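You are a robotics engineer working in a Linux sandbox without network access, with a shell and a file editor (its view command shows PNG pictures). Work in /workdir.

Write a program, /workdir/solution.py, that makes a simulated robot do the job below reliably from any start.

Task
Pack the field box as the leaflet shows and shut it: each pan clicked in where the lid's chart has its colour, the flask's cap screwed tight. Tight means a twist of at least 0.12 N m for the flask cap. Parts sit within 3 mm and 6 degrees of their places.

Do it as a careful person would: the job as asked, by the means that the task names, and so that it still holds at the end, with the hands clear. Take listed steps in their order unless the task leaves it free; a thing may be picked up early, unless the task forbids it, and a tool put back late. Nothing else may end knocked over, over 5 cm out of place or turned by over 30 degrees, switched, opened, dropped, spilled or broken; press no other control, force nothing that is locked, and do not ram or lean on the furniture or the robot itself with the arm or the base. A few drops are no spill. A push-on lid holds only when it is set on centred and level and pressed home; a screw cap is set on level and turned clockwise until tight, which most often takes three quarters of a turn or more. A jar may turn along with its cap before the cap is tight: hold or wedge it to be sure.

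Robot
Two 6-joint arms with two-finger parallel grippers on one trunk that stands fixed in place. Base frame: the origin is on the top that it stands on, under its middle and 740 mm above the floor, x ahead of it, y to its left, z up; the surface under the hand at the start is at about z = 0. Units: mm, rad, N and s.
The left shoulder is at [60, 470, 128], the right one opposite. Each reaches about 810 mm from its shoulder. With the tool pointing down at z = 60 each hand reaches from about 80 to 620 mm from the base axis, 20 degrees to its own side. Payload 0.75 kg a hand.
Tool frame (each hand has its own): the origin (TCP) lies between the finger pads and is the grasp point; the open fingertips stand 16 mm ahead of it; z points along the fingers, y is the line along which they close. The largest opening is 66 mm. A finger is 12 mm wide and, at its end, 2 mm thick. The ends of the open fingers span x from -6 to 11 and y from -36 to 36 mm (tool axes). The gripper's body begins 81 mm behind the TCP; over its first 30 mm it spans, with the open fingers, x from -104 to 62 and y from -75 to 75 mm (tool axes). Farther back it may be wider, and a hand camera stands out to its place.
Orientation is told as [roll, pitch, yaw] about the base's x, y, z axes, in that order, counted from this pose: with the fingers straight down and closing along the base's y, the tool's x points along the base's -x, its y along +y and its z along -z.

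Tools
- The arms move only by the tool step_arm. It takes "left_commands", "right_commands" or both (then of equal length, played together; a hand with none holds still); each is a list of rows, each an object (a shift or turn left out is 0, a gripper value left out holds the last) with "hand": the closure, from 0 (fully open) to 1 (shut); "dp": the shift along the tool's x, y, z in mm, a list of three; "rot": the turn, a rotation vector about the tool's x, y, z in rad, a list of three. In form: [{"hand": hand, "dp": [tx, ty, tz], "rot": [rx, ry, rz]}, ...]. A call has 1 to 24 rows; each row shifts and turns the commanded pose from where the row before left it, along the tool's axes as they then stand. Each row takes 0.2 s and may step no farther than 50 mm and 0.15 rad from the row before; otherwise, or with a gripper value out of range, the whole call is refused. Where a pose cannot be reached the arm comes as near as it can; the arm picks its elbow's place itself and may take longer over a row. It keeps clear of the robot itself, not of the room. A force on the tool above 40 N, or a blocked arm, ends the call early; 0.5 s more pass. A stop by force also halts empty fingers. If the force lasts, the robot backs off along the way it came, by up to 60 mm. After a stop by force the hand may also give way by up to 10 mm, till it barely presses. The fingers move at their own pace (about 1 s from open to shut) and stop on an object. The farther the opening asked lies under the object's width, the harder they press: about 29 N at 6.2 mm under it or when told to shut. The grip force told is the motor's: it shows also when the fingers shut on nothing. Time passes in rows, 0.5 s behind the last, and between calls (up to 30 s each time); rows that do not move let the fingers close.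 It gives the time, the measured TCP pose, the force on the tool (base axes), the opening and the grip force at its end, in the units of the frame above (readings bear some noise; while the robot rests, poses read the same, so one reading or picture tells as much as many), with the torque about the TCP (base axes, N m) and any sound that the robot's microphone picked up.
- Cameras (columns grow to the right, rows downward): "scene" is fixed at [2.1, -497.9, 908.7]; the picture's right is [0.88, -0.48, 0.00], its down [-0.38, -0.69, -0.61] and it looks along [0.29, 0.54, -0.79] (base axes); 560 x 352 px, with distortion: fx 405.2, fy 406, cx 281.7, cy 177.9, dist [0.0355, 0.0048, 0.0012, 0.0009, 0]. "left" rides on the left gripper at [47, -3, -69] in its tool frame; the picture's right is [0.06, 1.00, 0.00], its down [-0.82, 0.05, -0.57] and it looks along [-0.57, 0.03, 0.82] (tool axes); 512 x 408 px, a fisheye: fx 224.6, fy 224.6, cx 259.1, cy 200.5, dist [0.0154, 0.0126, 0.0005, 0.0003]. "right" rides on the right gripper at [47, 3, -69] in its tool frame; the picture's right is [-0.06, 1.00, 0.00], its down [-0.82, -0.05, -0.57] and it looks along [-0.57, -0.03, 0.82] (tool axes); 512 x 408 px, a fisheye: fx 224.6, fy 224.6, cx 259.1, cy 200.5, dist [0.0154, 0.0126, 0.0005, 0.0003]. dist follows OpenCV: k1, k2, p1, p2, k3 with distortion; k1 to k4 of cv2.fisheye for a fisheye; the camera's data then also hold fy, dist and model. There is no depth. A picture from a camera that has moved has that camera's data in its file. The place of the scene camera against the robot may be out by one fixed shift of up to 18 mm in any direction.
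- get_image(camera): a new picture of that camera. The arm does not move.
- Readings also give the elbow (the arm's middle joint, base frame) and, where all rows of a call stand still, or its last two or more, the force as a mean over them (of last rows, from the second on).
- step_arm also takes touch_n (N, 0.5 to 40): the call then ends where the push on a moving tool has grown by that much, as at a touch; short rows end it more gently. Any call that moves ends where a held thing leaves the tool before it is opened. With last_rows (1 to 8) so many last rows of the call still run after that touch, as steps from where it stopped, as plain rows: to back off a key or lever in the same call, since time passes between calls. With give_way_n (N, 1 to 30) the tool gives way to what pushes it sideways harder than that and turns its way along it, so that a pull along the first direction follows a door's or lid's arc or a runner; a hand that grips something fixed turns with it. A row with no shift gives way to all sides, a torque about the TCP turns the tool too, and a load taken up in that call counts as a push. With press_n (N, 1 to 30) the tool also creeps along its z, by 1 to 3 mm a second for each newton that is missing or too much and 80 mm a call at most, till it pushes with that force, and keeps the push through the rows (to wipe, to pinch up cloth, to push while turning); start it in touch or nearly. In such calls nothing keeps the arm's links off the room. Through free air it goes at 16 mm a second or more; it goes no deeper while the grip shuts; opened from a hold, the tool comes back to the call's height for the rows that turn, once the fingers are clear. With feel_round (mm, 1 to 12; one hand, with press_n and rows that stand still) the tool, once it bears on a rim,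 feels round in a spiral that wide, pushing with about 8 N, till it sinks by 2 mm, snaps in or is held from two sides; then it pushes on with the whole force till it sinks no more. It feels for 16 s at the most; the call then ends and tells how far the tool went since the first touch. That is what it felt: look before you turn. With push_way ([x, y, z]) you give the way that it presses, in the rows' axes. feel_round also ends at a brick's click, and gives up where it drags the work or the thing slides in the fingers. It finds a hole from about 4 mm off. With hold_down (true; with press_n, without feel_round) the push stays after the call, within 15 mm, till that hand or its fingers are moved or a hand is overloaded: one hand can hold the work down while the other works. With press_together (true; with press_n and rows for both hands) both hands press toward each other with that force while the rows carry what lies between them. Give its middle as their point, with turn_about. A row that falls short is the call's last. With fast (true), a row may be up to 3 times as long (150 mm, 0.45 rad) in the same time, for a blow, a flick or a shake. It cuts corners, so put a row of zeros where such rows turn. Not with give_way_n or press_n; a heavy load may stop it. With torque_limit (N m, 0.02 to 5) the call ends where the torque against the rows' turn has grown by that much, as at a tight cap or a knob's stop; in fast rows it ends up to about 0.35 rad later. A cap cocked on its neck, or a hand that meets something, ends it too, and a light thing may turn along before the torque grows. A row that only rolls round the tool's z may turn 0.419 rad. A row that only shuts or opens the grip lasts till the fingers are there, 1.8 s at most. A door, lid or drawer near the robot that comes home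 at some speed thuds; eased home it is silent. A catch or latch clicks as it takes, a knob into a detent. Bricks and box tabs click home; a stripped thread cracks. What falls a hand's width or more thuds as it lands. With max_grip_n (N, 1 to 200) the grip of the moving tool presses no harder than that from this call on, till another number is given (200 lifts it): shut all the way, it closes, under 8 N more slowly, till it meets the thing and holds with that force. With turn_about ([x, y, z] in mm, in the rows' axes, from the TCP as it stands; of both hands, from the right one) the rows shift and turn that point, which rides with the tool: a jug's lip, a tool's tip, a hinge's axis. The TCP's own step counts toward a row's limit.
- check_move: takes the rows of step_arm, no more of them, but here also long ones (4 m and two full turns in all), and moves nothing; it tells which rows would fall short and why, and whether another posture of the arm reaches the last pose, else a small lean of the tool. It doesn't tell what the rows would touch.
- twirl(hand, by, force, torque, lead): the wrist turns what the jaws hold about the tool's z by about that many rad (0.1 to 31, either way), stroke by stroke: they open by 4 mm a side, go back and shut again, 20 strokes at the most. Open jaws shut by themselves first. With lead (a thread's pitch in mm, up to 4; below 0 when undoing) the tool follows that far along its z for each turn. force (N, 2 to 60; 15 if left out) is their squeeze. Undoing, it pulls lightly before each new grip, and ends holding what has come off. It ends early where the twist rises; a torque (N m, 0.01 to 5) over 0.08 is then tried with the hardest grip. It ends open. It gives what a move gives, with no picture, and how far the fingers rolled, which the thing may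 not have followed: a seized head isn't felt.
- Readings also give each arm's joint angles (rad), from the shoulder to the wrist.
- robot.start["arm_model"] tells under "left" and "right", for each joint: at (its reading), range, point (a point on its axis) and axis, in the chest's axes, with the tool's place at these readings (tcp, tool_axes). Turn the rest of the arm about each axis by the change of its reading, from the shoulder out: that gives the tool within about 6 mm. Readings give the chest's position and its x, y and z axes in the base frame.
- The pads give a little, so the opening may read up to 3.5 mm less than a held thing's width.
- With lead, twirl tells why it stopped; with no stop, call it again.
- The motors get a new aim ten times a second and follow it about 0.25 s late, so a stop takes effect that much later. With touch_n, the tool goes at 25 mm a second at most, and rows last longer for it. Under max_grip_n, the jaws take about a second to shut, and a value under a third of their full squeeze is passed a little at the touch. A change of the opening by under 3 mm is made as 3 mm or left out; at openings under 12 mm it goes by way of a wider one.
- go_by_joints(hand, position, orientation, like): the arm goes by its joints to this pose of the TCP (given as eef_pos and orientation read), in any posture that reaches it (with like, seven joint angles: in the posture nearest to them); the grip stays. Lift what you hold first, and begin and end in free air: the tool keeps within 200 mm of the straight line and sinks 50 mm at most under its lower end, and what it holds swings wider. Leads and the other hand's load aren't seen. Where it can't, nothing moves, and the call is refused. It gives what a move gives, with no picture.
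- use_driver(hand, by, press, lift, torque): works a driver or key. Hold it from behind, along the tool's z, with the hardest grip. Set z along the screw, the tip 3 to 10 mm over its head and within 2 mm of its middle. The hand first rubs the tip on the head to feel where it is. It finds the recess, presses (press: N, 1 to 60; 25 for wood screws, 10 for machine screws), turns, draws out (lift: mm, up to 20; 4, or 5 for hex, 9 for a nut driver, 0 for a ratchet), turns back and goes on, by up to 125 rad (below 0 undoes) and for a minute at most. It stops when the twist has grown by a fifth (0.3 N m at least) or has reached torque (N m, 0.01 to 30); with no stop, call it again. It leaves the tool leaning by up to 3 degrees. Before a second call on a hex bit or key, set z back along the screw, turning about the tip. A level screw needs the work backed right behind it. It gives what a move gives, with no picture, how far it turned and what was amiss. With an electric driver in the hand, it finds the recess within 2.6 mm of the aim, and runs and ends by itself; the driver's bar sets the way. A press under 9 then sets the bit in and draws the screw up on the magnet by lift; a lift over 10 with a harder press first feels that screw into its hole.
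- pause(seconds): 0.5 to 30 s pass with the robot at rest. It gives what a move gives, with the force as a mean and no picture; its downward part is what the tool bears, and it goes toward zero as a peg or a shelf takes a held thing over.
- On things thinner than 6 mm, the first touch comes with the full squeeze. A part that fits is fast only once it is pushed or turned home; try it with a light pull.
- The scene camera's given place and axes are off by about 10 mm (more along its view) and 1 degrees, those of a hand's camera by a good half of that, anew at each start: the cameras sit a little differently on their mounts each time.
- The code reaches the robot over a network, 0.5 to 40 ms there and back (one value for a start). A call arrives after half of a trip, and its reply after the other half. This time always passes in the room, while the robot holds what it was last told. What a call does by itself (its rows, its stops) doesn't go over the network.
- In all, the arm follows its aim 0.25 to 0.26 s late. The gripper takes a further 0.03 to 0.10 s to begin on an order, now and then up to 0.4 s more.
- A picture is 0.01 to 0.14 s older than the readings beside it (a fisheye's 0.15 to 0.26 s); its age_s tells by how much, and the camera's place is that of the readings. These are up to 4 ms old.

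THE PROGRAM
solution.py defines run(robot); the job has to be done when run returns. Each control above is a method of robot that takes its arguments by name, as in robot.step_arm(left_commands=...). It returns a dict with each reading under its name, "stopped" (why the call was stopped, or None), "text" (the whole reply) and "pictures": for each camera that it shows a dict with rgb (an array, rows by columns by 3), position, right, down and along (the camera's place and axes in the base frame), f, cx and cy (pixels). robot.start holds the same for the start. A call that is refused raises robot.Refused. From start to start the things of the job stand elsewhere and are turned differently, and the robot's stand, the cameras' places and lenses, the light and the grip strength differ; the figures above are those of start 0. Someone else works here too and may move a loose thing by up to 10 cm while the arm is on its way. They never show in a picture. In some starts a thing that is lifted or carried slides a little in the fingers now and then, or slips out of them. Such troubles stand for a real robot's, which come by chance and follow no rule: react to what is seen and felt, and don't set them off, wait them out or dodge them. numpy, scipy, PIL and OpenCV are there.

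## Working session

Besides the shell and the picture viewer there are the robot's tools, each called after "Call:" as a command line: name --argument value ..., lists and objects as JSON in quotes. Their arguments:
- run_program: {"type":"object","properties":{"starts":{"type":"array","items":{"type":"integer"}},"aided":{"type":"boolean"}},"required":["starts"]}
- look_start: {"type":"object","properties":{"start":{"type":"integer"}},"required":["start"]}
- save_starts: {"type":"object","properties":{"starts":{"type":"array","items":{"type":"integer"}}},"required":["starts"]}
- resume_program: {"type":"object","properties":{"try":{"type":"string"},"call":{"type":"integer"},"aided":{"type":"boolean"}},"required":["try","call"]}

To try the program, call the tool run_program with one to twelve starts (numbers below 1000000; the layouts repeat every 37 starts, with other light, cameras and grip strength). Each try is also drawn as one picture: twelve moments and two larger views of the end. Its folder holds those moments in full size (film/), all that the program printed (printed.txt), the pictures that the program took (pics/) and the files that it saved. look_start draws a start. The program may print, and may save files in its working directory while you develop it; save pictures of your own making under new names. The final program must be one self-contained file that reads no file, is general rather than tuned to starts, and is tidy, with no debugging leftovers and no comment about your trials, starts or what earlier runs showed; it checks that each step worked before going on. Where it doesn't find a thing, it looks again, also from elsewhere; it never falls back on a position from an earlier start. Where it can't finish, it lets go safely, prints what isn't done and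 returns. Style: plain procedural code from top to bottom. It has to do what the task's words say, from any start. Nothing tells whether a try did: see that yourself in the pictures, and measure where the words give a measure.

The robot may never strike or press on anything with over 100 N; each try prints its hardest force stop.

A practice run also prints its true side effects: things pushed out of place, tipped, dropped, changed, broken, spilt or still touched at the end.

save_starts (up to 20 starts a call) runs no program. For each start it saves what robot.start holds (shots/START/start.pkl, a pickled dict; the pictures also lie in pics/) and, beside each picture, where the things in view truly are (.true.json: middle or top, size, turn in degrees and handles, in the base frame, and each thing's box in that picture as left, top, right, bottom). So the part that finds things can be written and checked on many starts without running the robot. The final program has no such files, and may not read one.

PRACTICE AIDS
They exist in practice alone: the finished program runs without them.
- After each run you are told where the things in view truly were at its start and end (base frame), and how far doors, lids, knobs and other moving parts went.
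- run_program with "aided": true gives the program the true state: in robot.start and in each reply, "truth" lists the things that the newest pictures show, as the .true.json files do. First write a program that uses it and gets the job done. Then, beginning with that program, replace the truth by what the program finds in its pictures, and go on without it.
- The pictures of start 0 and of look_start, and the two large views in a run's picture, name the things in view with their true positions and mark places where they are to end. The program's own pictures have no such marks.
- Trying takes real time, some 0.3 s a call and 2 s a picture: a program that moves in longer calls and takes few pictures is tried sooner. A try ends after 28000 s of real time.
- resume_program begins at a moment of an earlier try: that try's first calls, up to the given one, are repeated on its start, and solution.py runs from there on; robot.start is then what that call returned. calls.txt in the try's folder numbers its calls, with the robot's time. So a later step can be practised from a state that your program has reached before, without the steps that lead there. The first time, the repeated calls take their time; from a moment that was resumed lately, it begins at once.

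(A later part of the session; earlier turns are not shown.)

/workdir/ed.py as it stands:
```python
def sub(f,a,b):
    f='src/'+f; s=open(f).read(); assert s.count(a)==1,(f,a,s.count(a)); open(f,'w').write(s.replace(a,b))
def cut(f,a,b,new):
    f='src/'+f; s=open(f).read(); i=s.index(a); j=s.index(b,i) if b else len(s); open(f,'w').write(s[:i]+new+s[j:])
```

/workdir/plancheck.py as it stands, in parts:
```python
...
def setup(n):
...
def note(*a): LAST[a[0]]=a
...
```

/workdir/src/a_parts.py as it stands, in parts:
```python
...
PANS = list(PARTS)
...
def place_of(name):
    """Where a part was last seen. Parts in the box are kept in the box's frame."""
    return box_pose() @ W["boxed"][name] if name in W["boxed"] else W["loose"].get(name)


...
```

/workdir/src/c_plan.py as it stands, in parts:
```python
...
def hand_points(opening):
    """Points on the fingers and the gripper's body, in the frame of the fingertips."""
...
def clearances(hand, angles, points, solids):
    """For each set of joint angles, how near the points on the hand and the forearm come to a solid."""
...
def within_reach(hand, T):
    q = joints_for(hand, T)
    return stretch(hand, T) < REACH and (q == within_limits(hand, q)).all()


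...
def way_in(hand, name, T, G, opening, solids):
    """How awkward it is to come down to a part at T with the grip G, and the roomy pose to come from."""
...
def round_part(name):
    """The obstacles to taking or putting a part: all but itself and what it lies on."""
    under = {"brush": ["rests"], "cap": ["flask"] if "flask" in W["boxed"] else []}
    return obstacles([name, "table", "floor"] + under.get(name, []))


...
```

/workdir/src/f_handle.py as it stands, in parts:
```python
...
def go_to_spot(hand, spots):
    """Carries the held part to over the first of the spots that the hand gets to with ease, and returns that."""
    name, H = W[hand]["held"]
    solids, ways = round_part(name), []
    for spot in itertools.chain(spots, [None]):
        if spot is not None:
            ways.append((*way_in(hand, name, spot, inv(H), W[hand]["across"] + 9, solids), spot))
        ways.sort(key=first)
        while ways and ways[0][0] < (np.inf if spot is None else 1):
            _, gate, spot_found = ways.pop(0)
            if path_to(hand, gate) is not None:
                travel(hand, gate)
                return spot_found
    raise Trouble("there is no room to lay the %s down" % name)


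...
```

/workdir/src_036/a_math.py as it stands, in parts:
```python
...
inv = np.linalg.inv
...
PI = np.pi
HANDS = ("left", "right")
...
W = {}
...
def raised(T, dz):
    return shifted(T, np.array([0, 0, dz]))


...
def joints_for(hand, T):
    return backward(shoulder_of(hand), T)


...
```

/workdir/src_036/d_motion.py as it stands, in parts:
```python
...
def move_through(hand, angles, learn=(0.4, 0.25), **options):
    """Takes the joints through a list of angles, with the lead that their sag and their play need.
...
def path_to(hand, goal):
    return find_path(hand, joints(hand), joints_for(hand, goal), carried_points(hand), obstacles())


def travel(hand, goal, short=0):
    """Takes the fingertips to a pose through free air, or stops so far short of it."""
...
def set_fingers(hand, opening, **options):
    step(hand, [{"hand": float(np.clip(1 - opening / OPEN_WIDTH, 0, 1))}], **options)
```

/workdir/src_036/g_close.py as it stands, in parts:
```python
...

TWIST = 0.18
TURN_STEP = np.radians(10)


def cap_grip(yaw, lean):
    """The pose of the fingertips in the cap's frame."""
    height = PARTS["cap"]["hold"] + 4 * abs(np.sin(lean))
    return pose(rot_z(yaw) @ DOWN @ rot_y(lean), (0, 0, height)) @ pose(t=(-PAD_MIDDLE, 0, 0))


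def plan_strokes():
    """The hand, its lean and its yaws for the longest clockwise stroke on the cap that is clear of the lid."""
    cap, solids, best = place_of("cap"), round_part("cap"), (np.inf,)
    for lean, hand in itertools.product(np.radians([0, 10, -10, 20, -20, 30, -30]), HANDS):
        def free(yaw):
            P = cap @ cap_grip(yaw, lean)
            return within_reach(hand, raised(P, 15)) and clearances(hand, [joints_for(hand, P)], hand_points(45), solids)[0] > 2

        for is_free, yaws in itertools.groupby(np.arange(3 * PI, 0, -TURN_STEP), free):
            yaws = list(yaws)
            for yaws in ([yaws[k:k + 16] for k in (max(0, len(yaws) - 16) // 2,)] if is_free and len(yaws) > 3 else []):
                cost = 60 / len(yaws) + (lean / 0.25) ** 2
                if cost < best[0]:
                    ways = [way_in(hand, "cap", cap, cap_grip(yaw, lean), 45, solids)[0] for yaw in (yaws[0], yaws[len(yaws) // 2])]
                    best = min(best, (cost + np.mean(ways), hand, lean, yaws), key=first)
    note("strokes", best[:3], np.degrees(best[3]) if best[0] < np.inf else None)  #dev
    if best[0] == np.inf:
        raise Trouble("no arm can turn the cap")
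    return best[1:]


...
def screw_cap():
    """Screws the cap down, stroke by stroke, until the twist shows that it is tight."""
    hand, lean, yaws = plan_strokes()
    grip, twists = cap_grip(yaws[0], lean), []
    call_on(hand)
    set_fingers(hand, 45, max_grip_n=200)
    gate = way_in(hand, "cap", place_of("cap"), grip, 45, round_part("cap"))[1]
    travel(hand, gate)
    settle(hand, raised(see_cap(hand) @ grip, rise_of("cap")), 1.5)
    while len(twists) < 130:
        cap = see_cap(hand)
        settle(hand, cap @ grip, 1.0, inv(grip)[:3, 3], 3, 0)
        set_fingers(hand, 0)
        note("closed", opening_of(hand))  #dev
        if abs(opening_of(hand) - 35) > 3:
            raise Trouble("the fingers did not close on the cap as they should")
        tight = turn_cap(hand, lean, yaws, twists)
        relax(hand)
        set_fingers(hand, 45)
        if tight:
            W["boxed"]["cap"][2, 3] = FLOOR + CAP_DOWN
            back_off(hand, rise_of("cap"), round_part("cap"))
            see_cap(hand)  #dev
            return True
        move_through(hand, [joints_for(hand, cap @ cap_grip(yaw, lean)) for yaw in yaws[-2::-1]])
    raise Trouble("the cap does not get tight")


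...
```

```bash
cd /workdir; cat > tmp/e.py <<'E'
from ed import *
sub('g_close.py','''TWIST = 0.18
TURN_STEP = np.radians(10)
''','''TWIST, TURN_STEP, ROUND_CAP = 0.18, np.radians(10), 53
''')
cut('g_close.py','def plan_strokes','    note("strokes"','''def plan_strokes():
    """The hand, its lean and its yaws for the longest clockwise stroke on the cap that is clear of the lid."""
    def free(yaw):
        P = cap @ cap_grip(yaw, lean)
        return (within_reach(hand, raised(P, 15))
                and clearances(hand, [joints_for(hand, P)], hand_points(ROUND_CAP), solids)[0] > 2)

    cap, solids, best = place_of("cap"), round_part("cap"), (np.inf,)
    for lean, hand in itertools.product(np.radians([0, 10, -10, 20, -20, 30, -30]), HANDS):
        for is_free, yaws in itertools.groupby(np.arange(3 * PI, 0, -TURN_STEP), free):
            yaws = list(yaws)
            yaws = yaws[max(0, len(yaws) - 16) // 2:][:16]
            cost = 60 / len(yaws) + (lean / 0.25) ** 2
            if is_free and len(yaws) > 3 and cost < best[0]:
                cost += np.mean([way_in(hand, "cap", cap, cap_grip(yaw, lean), ROUND_CAP, solids)[0]
                                 for yaw in (yaws[0], yaws[len(yaws) // 2])])
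                best = min(best, (cost, hand, lean, yaws), key=first)
''')
sub('g_close.py','set_fingers(hand, 45, max_grip_n=200)','set_fingers(hand, ROUND_CAP, max_grip_n=200)')
sub('g_close.py','grip, 45, round_part("cap"))[1]','grip, ROUND_CAP, round_part("cap"))[1]')
sub('g_close.py','        set_fingers(hand, 45)\n','        set_fingers(hand, ROUND_CAP)\n')
sub('g_close.py','''        move_through(hand, [joints_for(hand, cap @ cap_grip(yaw, lean)) for yaw in yaws[-2::-1]])''',
'''        back = np.linspace(yaws[-1], yaws[0], len(yaws) * (3 if lean else 1))[1:]
        move_through(hand, [joints_for(hand, cap @ cap_grip(yaw, lean)) for yaw in back])''')
sub('f_handle.py','''    solids, ways = round_part(name), []
    for spot in itertools.chain(spots, [None]):
        if spot is not None:
            ways.append((*way_in(hand, name, spot, inv(H), W[hand]["across"] + 9, solids), spot))
        ways.sort(key=first)
        while ways and ways[0][0] < (np.inf if spot is None else 1):
            _, gate, spot_found = ways.pop(0)
            if path_to(hand, gate) is not None:
                travel(hand, gate)
                return spot_found
    raise''','''    solids = round_part(name)
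    ways, again = itertools.tee((*way_in(hand, name, spot, inv(H), W[hand]["across"] + 9, solids), spot) for spot in spots)
    for most in (1, np.inf):
        for cost, gate, spot in ways if most == 1 else sorted(again, key=first):
            if cost < most and path_to(hand, gate) is not None:
                travel(hand, gate)
                return spot
    raise''')
E
python tmp/e.py; (python plancheck.py $(seq 0 2 36) > tmp/pc0.txt &  python plancheck.py $(seq 1 2 35) > tmp/pc1.txt; wait); sort -n tmp/pc0.txt tmp/pc1.txt | sed 's/ [lr][0-2] / /g; s/ [lr][0-2] / /g' | cut -c1-170
```

```text
0  -96 l8 l0 l0 - fl:r5 ca:r0[r 10 110 c5] sp:r0 tu:l1 br:r2 er:l0 in:r3 lid l u-70 y0 l-15 c7 19s
1 -175 l4 l0 l0 - fl:r4 ca:r0[r 0 110 c6] sp:r0 tu:l2 br:r8>l0 er:l0 in:r3 lid r u35 y90 l15 c2 29s
2  -93 l9 l0 l0 - fl:r4 ca:r0[r 10 110 c5] sp:r0 tu:l6 br:r2 er:l0 in:r3 lid l u-70 y180 c4 28s
3  -12 l0 l0 - fl:r5 ca:r1[l 0 110 c6] sp:r0 tu:l3 br:r0 er:l1 in:r1 lid l u0 y180 c1 26s
4   18 l13>r0 l7 - fl:r9 ca:r3[l 10 130 c5] sp:r2 tu:l5 br:r0 er:l0 in:r1 lid l u0 y180 c1 31s
5  -12 l4 l5 l1 - fl:r4 ca:r1[l 10 130 c5] sp:r0 tu:l4 br:r0 er:l0 in:r1 lid l u0 y0 c1 32s
6  -91 l5 l0 l0 - fl:r4 ca:r0[r 0 110 c6] sp:r0 tu:l3 br:r0 er:l0 in:r1 lid l u-35 y180 c2 17s
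7  169 l0 l0 - fl:r8 ca:r1[l 20 80 c9] sp:r0 tu:l2 br:r8>l1 er:l0 in:r1 lid r u0 y270 l-15 c2 26s
8  -86 l6 l0 l0 - fl:r4 ca:r0[r 0 110 c6] sp:r0 tu:l2 br:r1 er:l0 in:r3 lid l u-35 y180 c3 17s
9  170 l0 l0 - fl:r8 ca:r1[l 20 50 c12] sp:r1 tu:l2 br:r1 er:l0 in:r1 lid r u0 y180 c1 25s
10 -173 l0 l0 - fl:r4 ca:r0[r 0 110 c6] sp:r0 tu:l5 br:r6 er:l0 in:r1 lid r u0 y90 l15 c2 22s
11    2 l7 l0 l5 - fl:r6 ca:r2[l 10 130 c5] sp:r1 tu:l19>l2 br:r0 er:l0 in:r1 lid l u0 y0 c1 39s
12  -94 l3 l0 l0 - fl:r4 ca:r0[r 0 110 c6] sp:r0 tu:l4 br:r0 er:l0 in:r1 lid l u-70 y180 c3 18s
13  162 l0 l0 - fl:r5 ca:r0[r 10 130 c5] sp:r1 tu:l2 br:r9>l1 er:l0 in:r1 lid r u0 y270 l-15 c2 34s
14  -81 l4 l0 l0 - fl:r4 ca:r0[r 0 110 c6] sp:r0 tu:l4 br:r1 er:l0 in:r4 lid l u-35 y180 c2 17s
15  -92 l5 l10>l0 l0 - fl:r4 ca:r0[r 10 110 c5] sp:r0 tu:l4 br:r1 er:l0 in:r2 lid l u-35 y180 l15 c5 16s
16  178 l0 l0 - fl:r8 ca:r0[r 0 110 c6] sp:r0 tu:l2 br:r8 er:l0 in:r1 lid r u0 y90 l15 c2 24s
17  -91 l12 l0 l0 - fl:r4 ca:r0[r 10 110 c5] sp:r0 tu:l4 br:r1 er:l0 in:r1 lid l u-35 y180 l15 c5 14s
18 -167 l3 l0 l0 - fl:r4 ca:r0[r 10 110 c5] sp:r0 tu:l5 br:r10>l0 er:l0 in:r3 lid r u35 y90 l15 c2 32s
19  -95 l4 l0 l0 - fl:r4 ca:r0[r 0 110 c6] sp:r0 tu:l1 br:r0 er:l0 in:r1 lid l u-70 y180 c3 16s
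20  -92 l3 l0 - fl:r4 ca:r0[r 0 110 c6] sp:r0 tu:l2 br:r2 er:l0 in:r3 lid l u-35 y180 c2 21s
21  -85 l0 l0 - fl:r4 ca:r0[r 0 110 c6] sp:r0 tu:l5 br:r0 er:l1 in:r1 lid l u-70 y180 c4 14s
22  -99 l0 l0 - fl:r5 ca:r0[r 0 110 c6] sp:r0 tu:l1 br:r2 er:l0 in:r3 lid l u-35 y180 l15 c5 17s
23  -88 l13>l0 l1 - fl:r4 ca:r0[r 10 110 c5] sp:r0 tu:l4 br:r0 er:l0 in:r1 lid l u-35 y180 c2 18s
24  -91 l0 l0 - fl:r4 ca:r0[r 10 110 c5] sp:r0 tu:l4 br:r0 er:l0 in:r1 lid l u-70 y180 c4 14s
25    5 l9 l0 l4 - fl:r11>l4 ca:r8[l 10 130 c5] sp:r6 tu:l12>l2 br:r0 er:l0 in:r4 lid l u0 y180 c1 33s
26  -91 l5 l0 - fl:r4 ca:r0[r 10 110 c5] sp:r0 tu:l2 br:r1 er:l0 in:r3 lid l u-35 y180 c3 19s
27   -3 l9 l1 - fl:r4 ca:r0[l 0 110 c6] sp:r0 tu:l1 br:r0 er:l1 in:r1 lid l u0 y0 c1 26s
28 -172 l0 l0 - fl:r8 ca:r1[l 20 40 c14] sp:r1 tu:l5 br:r3 er:l1 in:r1 lid r u0 y90 l15 c2 29s
29  166 l6 l0 - fl:r15>l4 ca:r1[l 0 90 c6] sp:r3 tu:l2 br:l4 er:l0 in:r10>l1 lid l u35 y180 l-15 c4 45s
30   18 l11>l0 l0 - fl:r8 ca:r3[l 10 130 c5] sp:r2 tu:l2 br:r0 er:l0 in:r1 lid l u0 y0 c1 27s
31  -95 l0 l0 - fl:r5 ca:r0[r 0 110 c6] sp:r0 tu:l2 br:r0 er:l0 in:r1 lid r u35 y180 l-15 c4 15s
32  -90 l3 l0 l0 - fl:r4 ca:r0[r 10 110 c5] sp:r0 tu:l7 br:r2 er:l0 in:r4 lid l u-35 y180 c2 22s
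33  -87 l0 l0 - fl:r4 ca:r0[r 10 110 c5] sp:r0 tu:l4 br:r0 er:l0 in:r1 lid l u-35 y180 c2 17s
34  -88 l0 l0 - fl:r4 ca:r0[r 10 110 c5] sp:r0 tu:l4 br:r0 er:l0 in:r1 lid l u-70 y180 c3 16s
35  -82 l0 l0 - fl:r4 ca:r0[r 0 110 c6] sp:r0 tu:l4 br:r2 er:l0 in:r4 lid l u-35 y180 c2 17s
36  -92 l0 l0 - fl:r4 ca:r0[r 10 110 c5] sp:r0 tu:l4 br:r0 er:l0 in:r1 lid l u-70 y180 c4 17s
```

```bash
cd /workdir; cat > tmp/t.py <<'E'
import sys; sys.argv=sys.argv[:1]
exec(open('plancheck.py').read())
for n in (7,9,28):
    setup(n)
    for k in PANS+['flask','cap']: W['loose'].pop(k,None); W['boxed'][k]=W['seats'][k]
    for ROUND_CAP in (45,53):
        h,lean,yaws=plan_strokes(); print(n,ROUND_CAP,h,np.degrees(lean),np.degrees(yaws)[[0,-1]],place_of('cap')[:3,3])
    for y in (yaws[0]+.17,yaws[-1]-.17):
        P=place_of('cap')@cap_grip(y,lean); q=joints_for(h,P)
        print('  ',within_reach(h,raised(P,15)),sorted((round(clearances(h,[q],hand_points(53),[s])[0],1),s[0]) for s in round_part('cap'))[:2])
E
python tmp/t.py
```

```text
7 45 left 20.0 [260. 180.] [117.35  30.42  27.5 ]
7 53 left 20.0 [260. 180.] [117.35  30.42  27.5 ]
   True [(np.float64(-2.0), 'pole'), (np.float64(17.8), 'box')]
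   True [(np.float64(1.9), 'lid'), (np.float64(3.9), 'lid')]
9 45 left 20.0 [230. 180.] [110.74 -12.51  27.5 ]
9 53 left 20.0 [230. 180.] [110.74 -12.51  27.5 ]
   True [(np.float64(2.2), 'pole'), (np.float64(18.1), 'box')]
   True [(np.float64(1.9), 'lid'), (np.float64(3.9), 'lid')]
28 45 left 20.0 [220. 180.] [118.4  -13.43  27.5 ]
28 53 left 20.0 [220. 180.] [118.4  -13.43  27.5 ]
   True [(np.float64(1.9), 'pole'), (np.float64(16.4), 'lid')]
   True [(np.float64(1.9), 'lid'), (np.float64(3.9), 'lid')]
```

```bash
cd /workdir && sh mk.sh && wc -l src/*.py devlog.py solution.py && cat lg.sh && cat devlog.py
```

```text
   297 src/a_math.py
   211 src/a_parts.py
   436 src/b_vision.py
   263 src/c_plan.py
   196 src/d_motion.py
   137 src/e_survey.py
   285 src/f_handle.py
   156 src/g_close.py
   105 src/h_job.py
    37 devlog.py
  2123 solution.py
  4246 total
# sh lg.sh RUN [from] [to] [full]
f=$(ls -d runs/$(printf %03d $1)_* | sed -n ${5:-1}p)/log.txt
if [ -z "$4" ]; then P='settle|  box|  lower|  press| look |path|  turn|held|chart|survey'; else P='^$'; fi
awk -v a=${2:-0} -v b=${3:-99999} '$1>=a && $1<=b' $f | grep -Ev "$P" | sed -e 's/array//g; s/np.float64//g; s/  */ /g' | cut -c1-190


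import pickle, time
LOG = open('log.txt', 'w')
np.set_printoptions(precision=2, suppress=True, linewidth=220)
def note(*a):
    print('%6.1f' % W['reply']['time'], *[('%.2f' % x if isinstance(x, float) else x) for x in a], file=LOG, flush=True)
def dump(name):
    pickle.dump({k: v for k, v in W.items() if k != 'robot'}, open(name + '.pkl', 'wb'))
_look = look
def look(hand):
    r = W["robot"].get_image(camera=hand); p = r["pictures"][hand]
    v = view_of(hand, p, W["reply"]); n = W['n'] = W.get('n', -1) + 1
    v['truth'] = W['truth'] = r.get('truth')
    keep = {k: x for k, x in W.items() if k not in ('robot', 'reply', 'views')}
    pickle.dump({'pic': p, 'r': {k: x for k, x in W['reply'].items() if k != 'pictures'}, 'truth': r.get('truth'), 'hand': hand, 'W': keep}, open('V_%d.pkl' % n, 'wb'))
    note('look', n, hand, tips(hand)[:3, 3])
    return v
def truth(name):
    for t in W.get('truth') or []:
        if name in t['name']:
            b = [x for x in W['truth'] if x['name'] == 'field box']
            c = apply(inv(flat(*b[0]['centre'][:2], np.radians(b[0]['yaw']))), t['centre']) if b else None
            return t['centre'], t['yaw'], t['tilt'], t['foot_top_z'], c
DEG = [1, 1, 1, 57.3, 57.3, 57.3]
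_command = command
MOT = open('motion.pkl', 'wb')
def command(hand, angles, **o):
    import sys
    f = sys._getframe(1); who = []
    while f and len(who) < 5: who.append(f.f_code.co_name); f = f.f_back
    rec = dict(hand=hand, q0=read_joints(hand, W['reply']), a0=backward(SHOULDER[hand], W[hand]['aim']), aims=np.array(angles) - offsets(hand), t0=W['reply']['time'], sag=W[hand]['sag'], play=W[hand]['play'], who=who, o=o, held=W[hand]['held'] and W[hand]['held'][0])
    try:
        return _command(hand, angles, **o)
    finally:
        rec.update(q1=read_joints(hand, W['reply']), t1=W['reply']['time'], force=force_on(hand), torque=W['reply'][hand + '_torque'], stopped=W['reply']['stopped'])
        pickle.dump(rec, MOT); MOT.flush()
```

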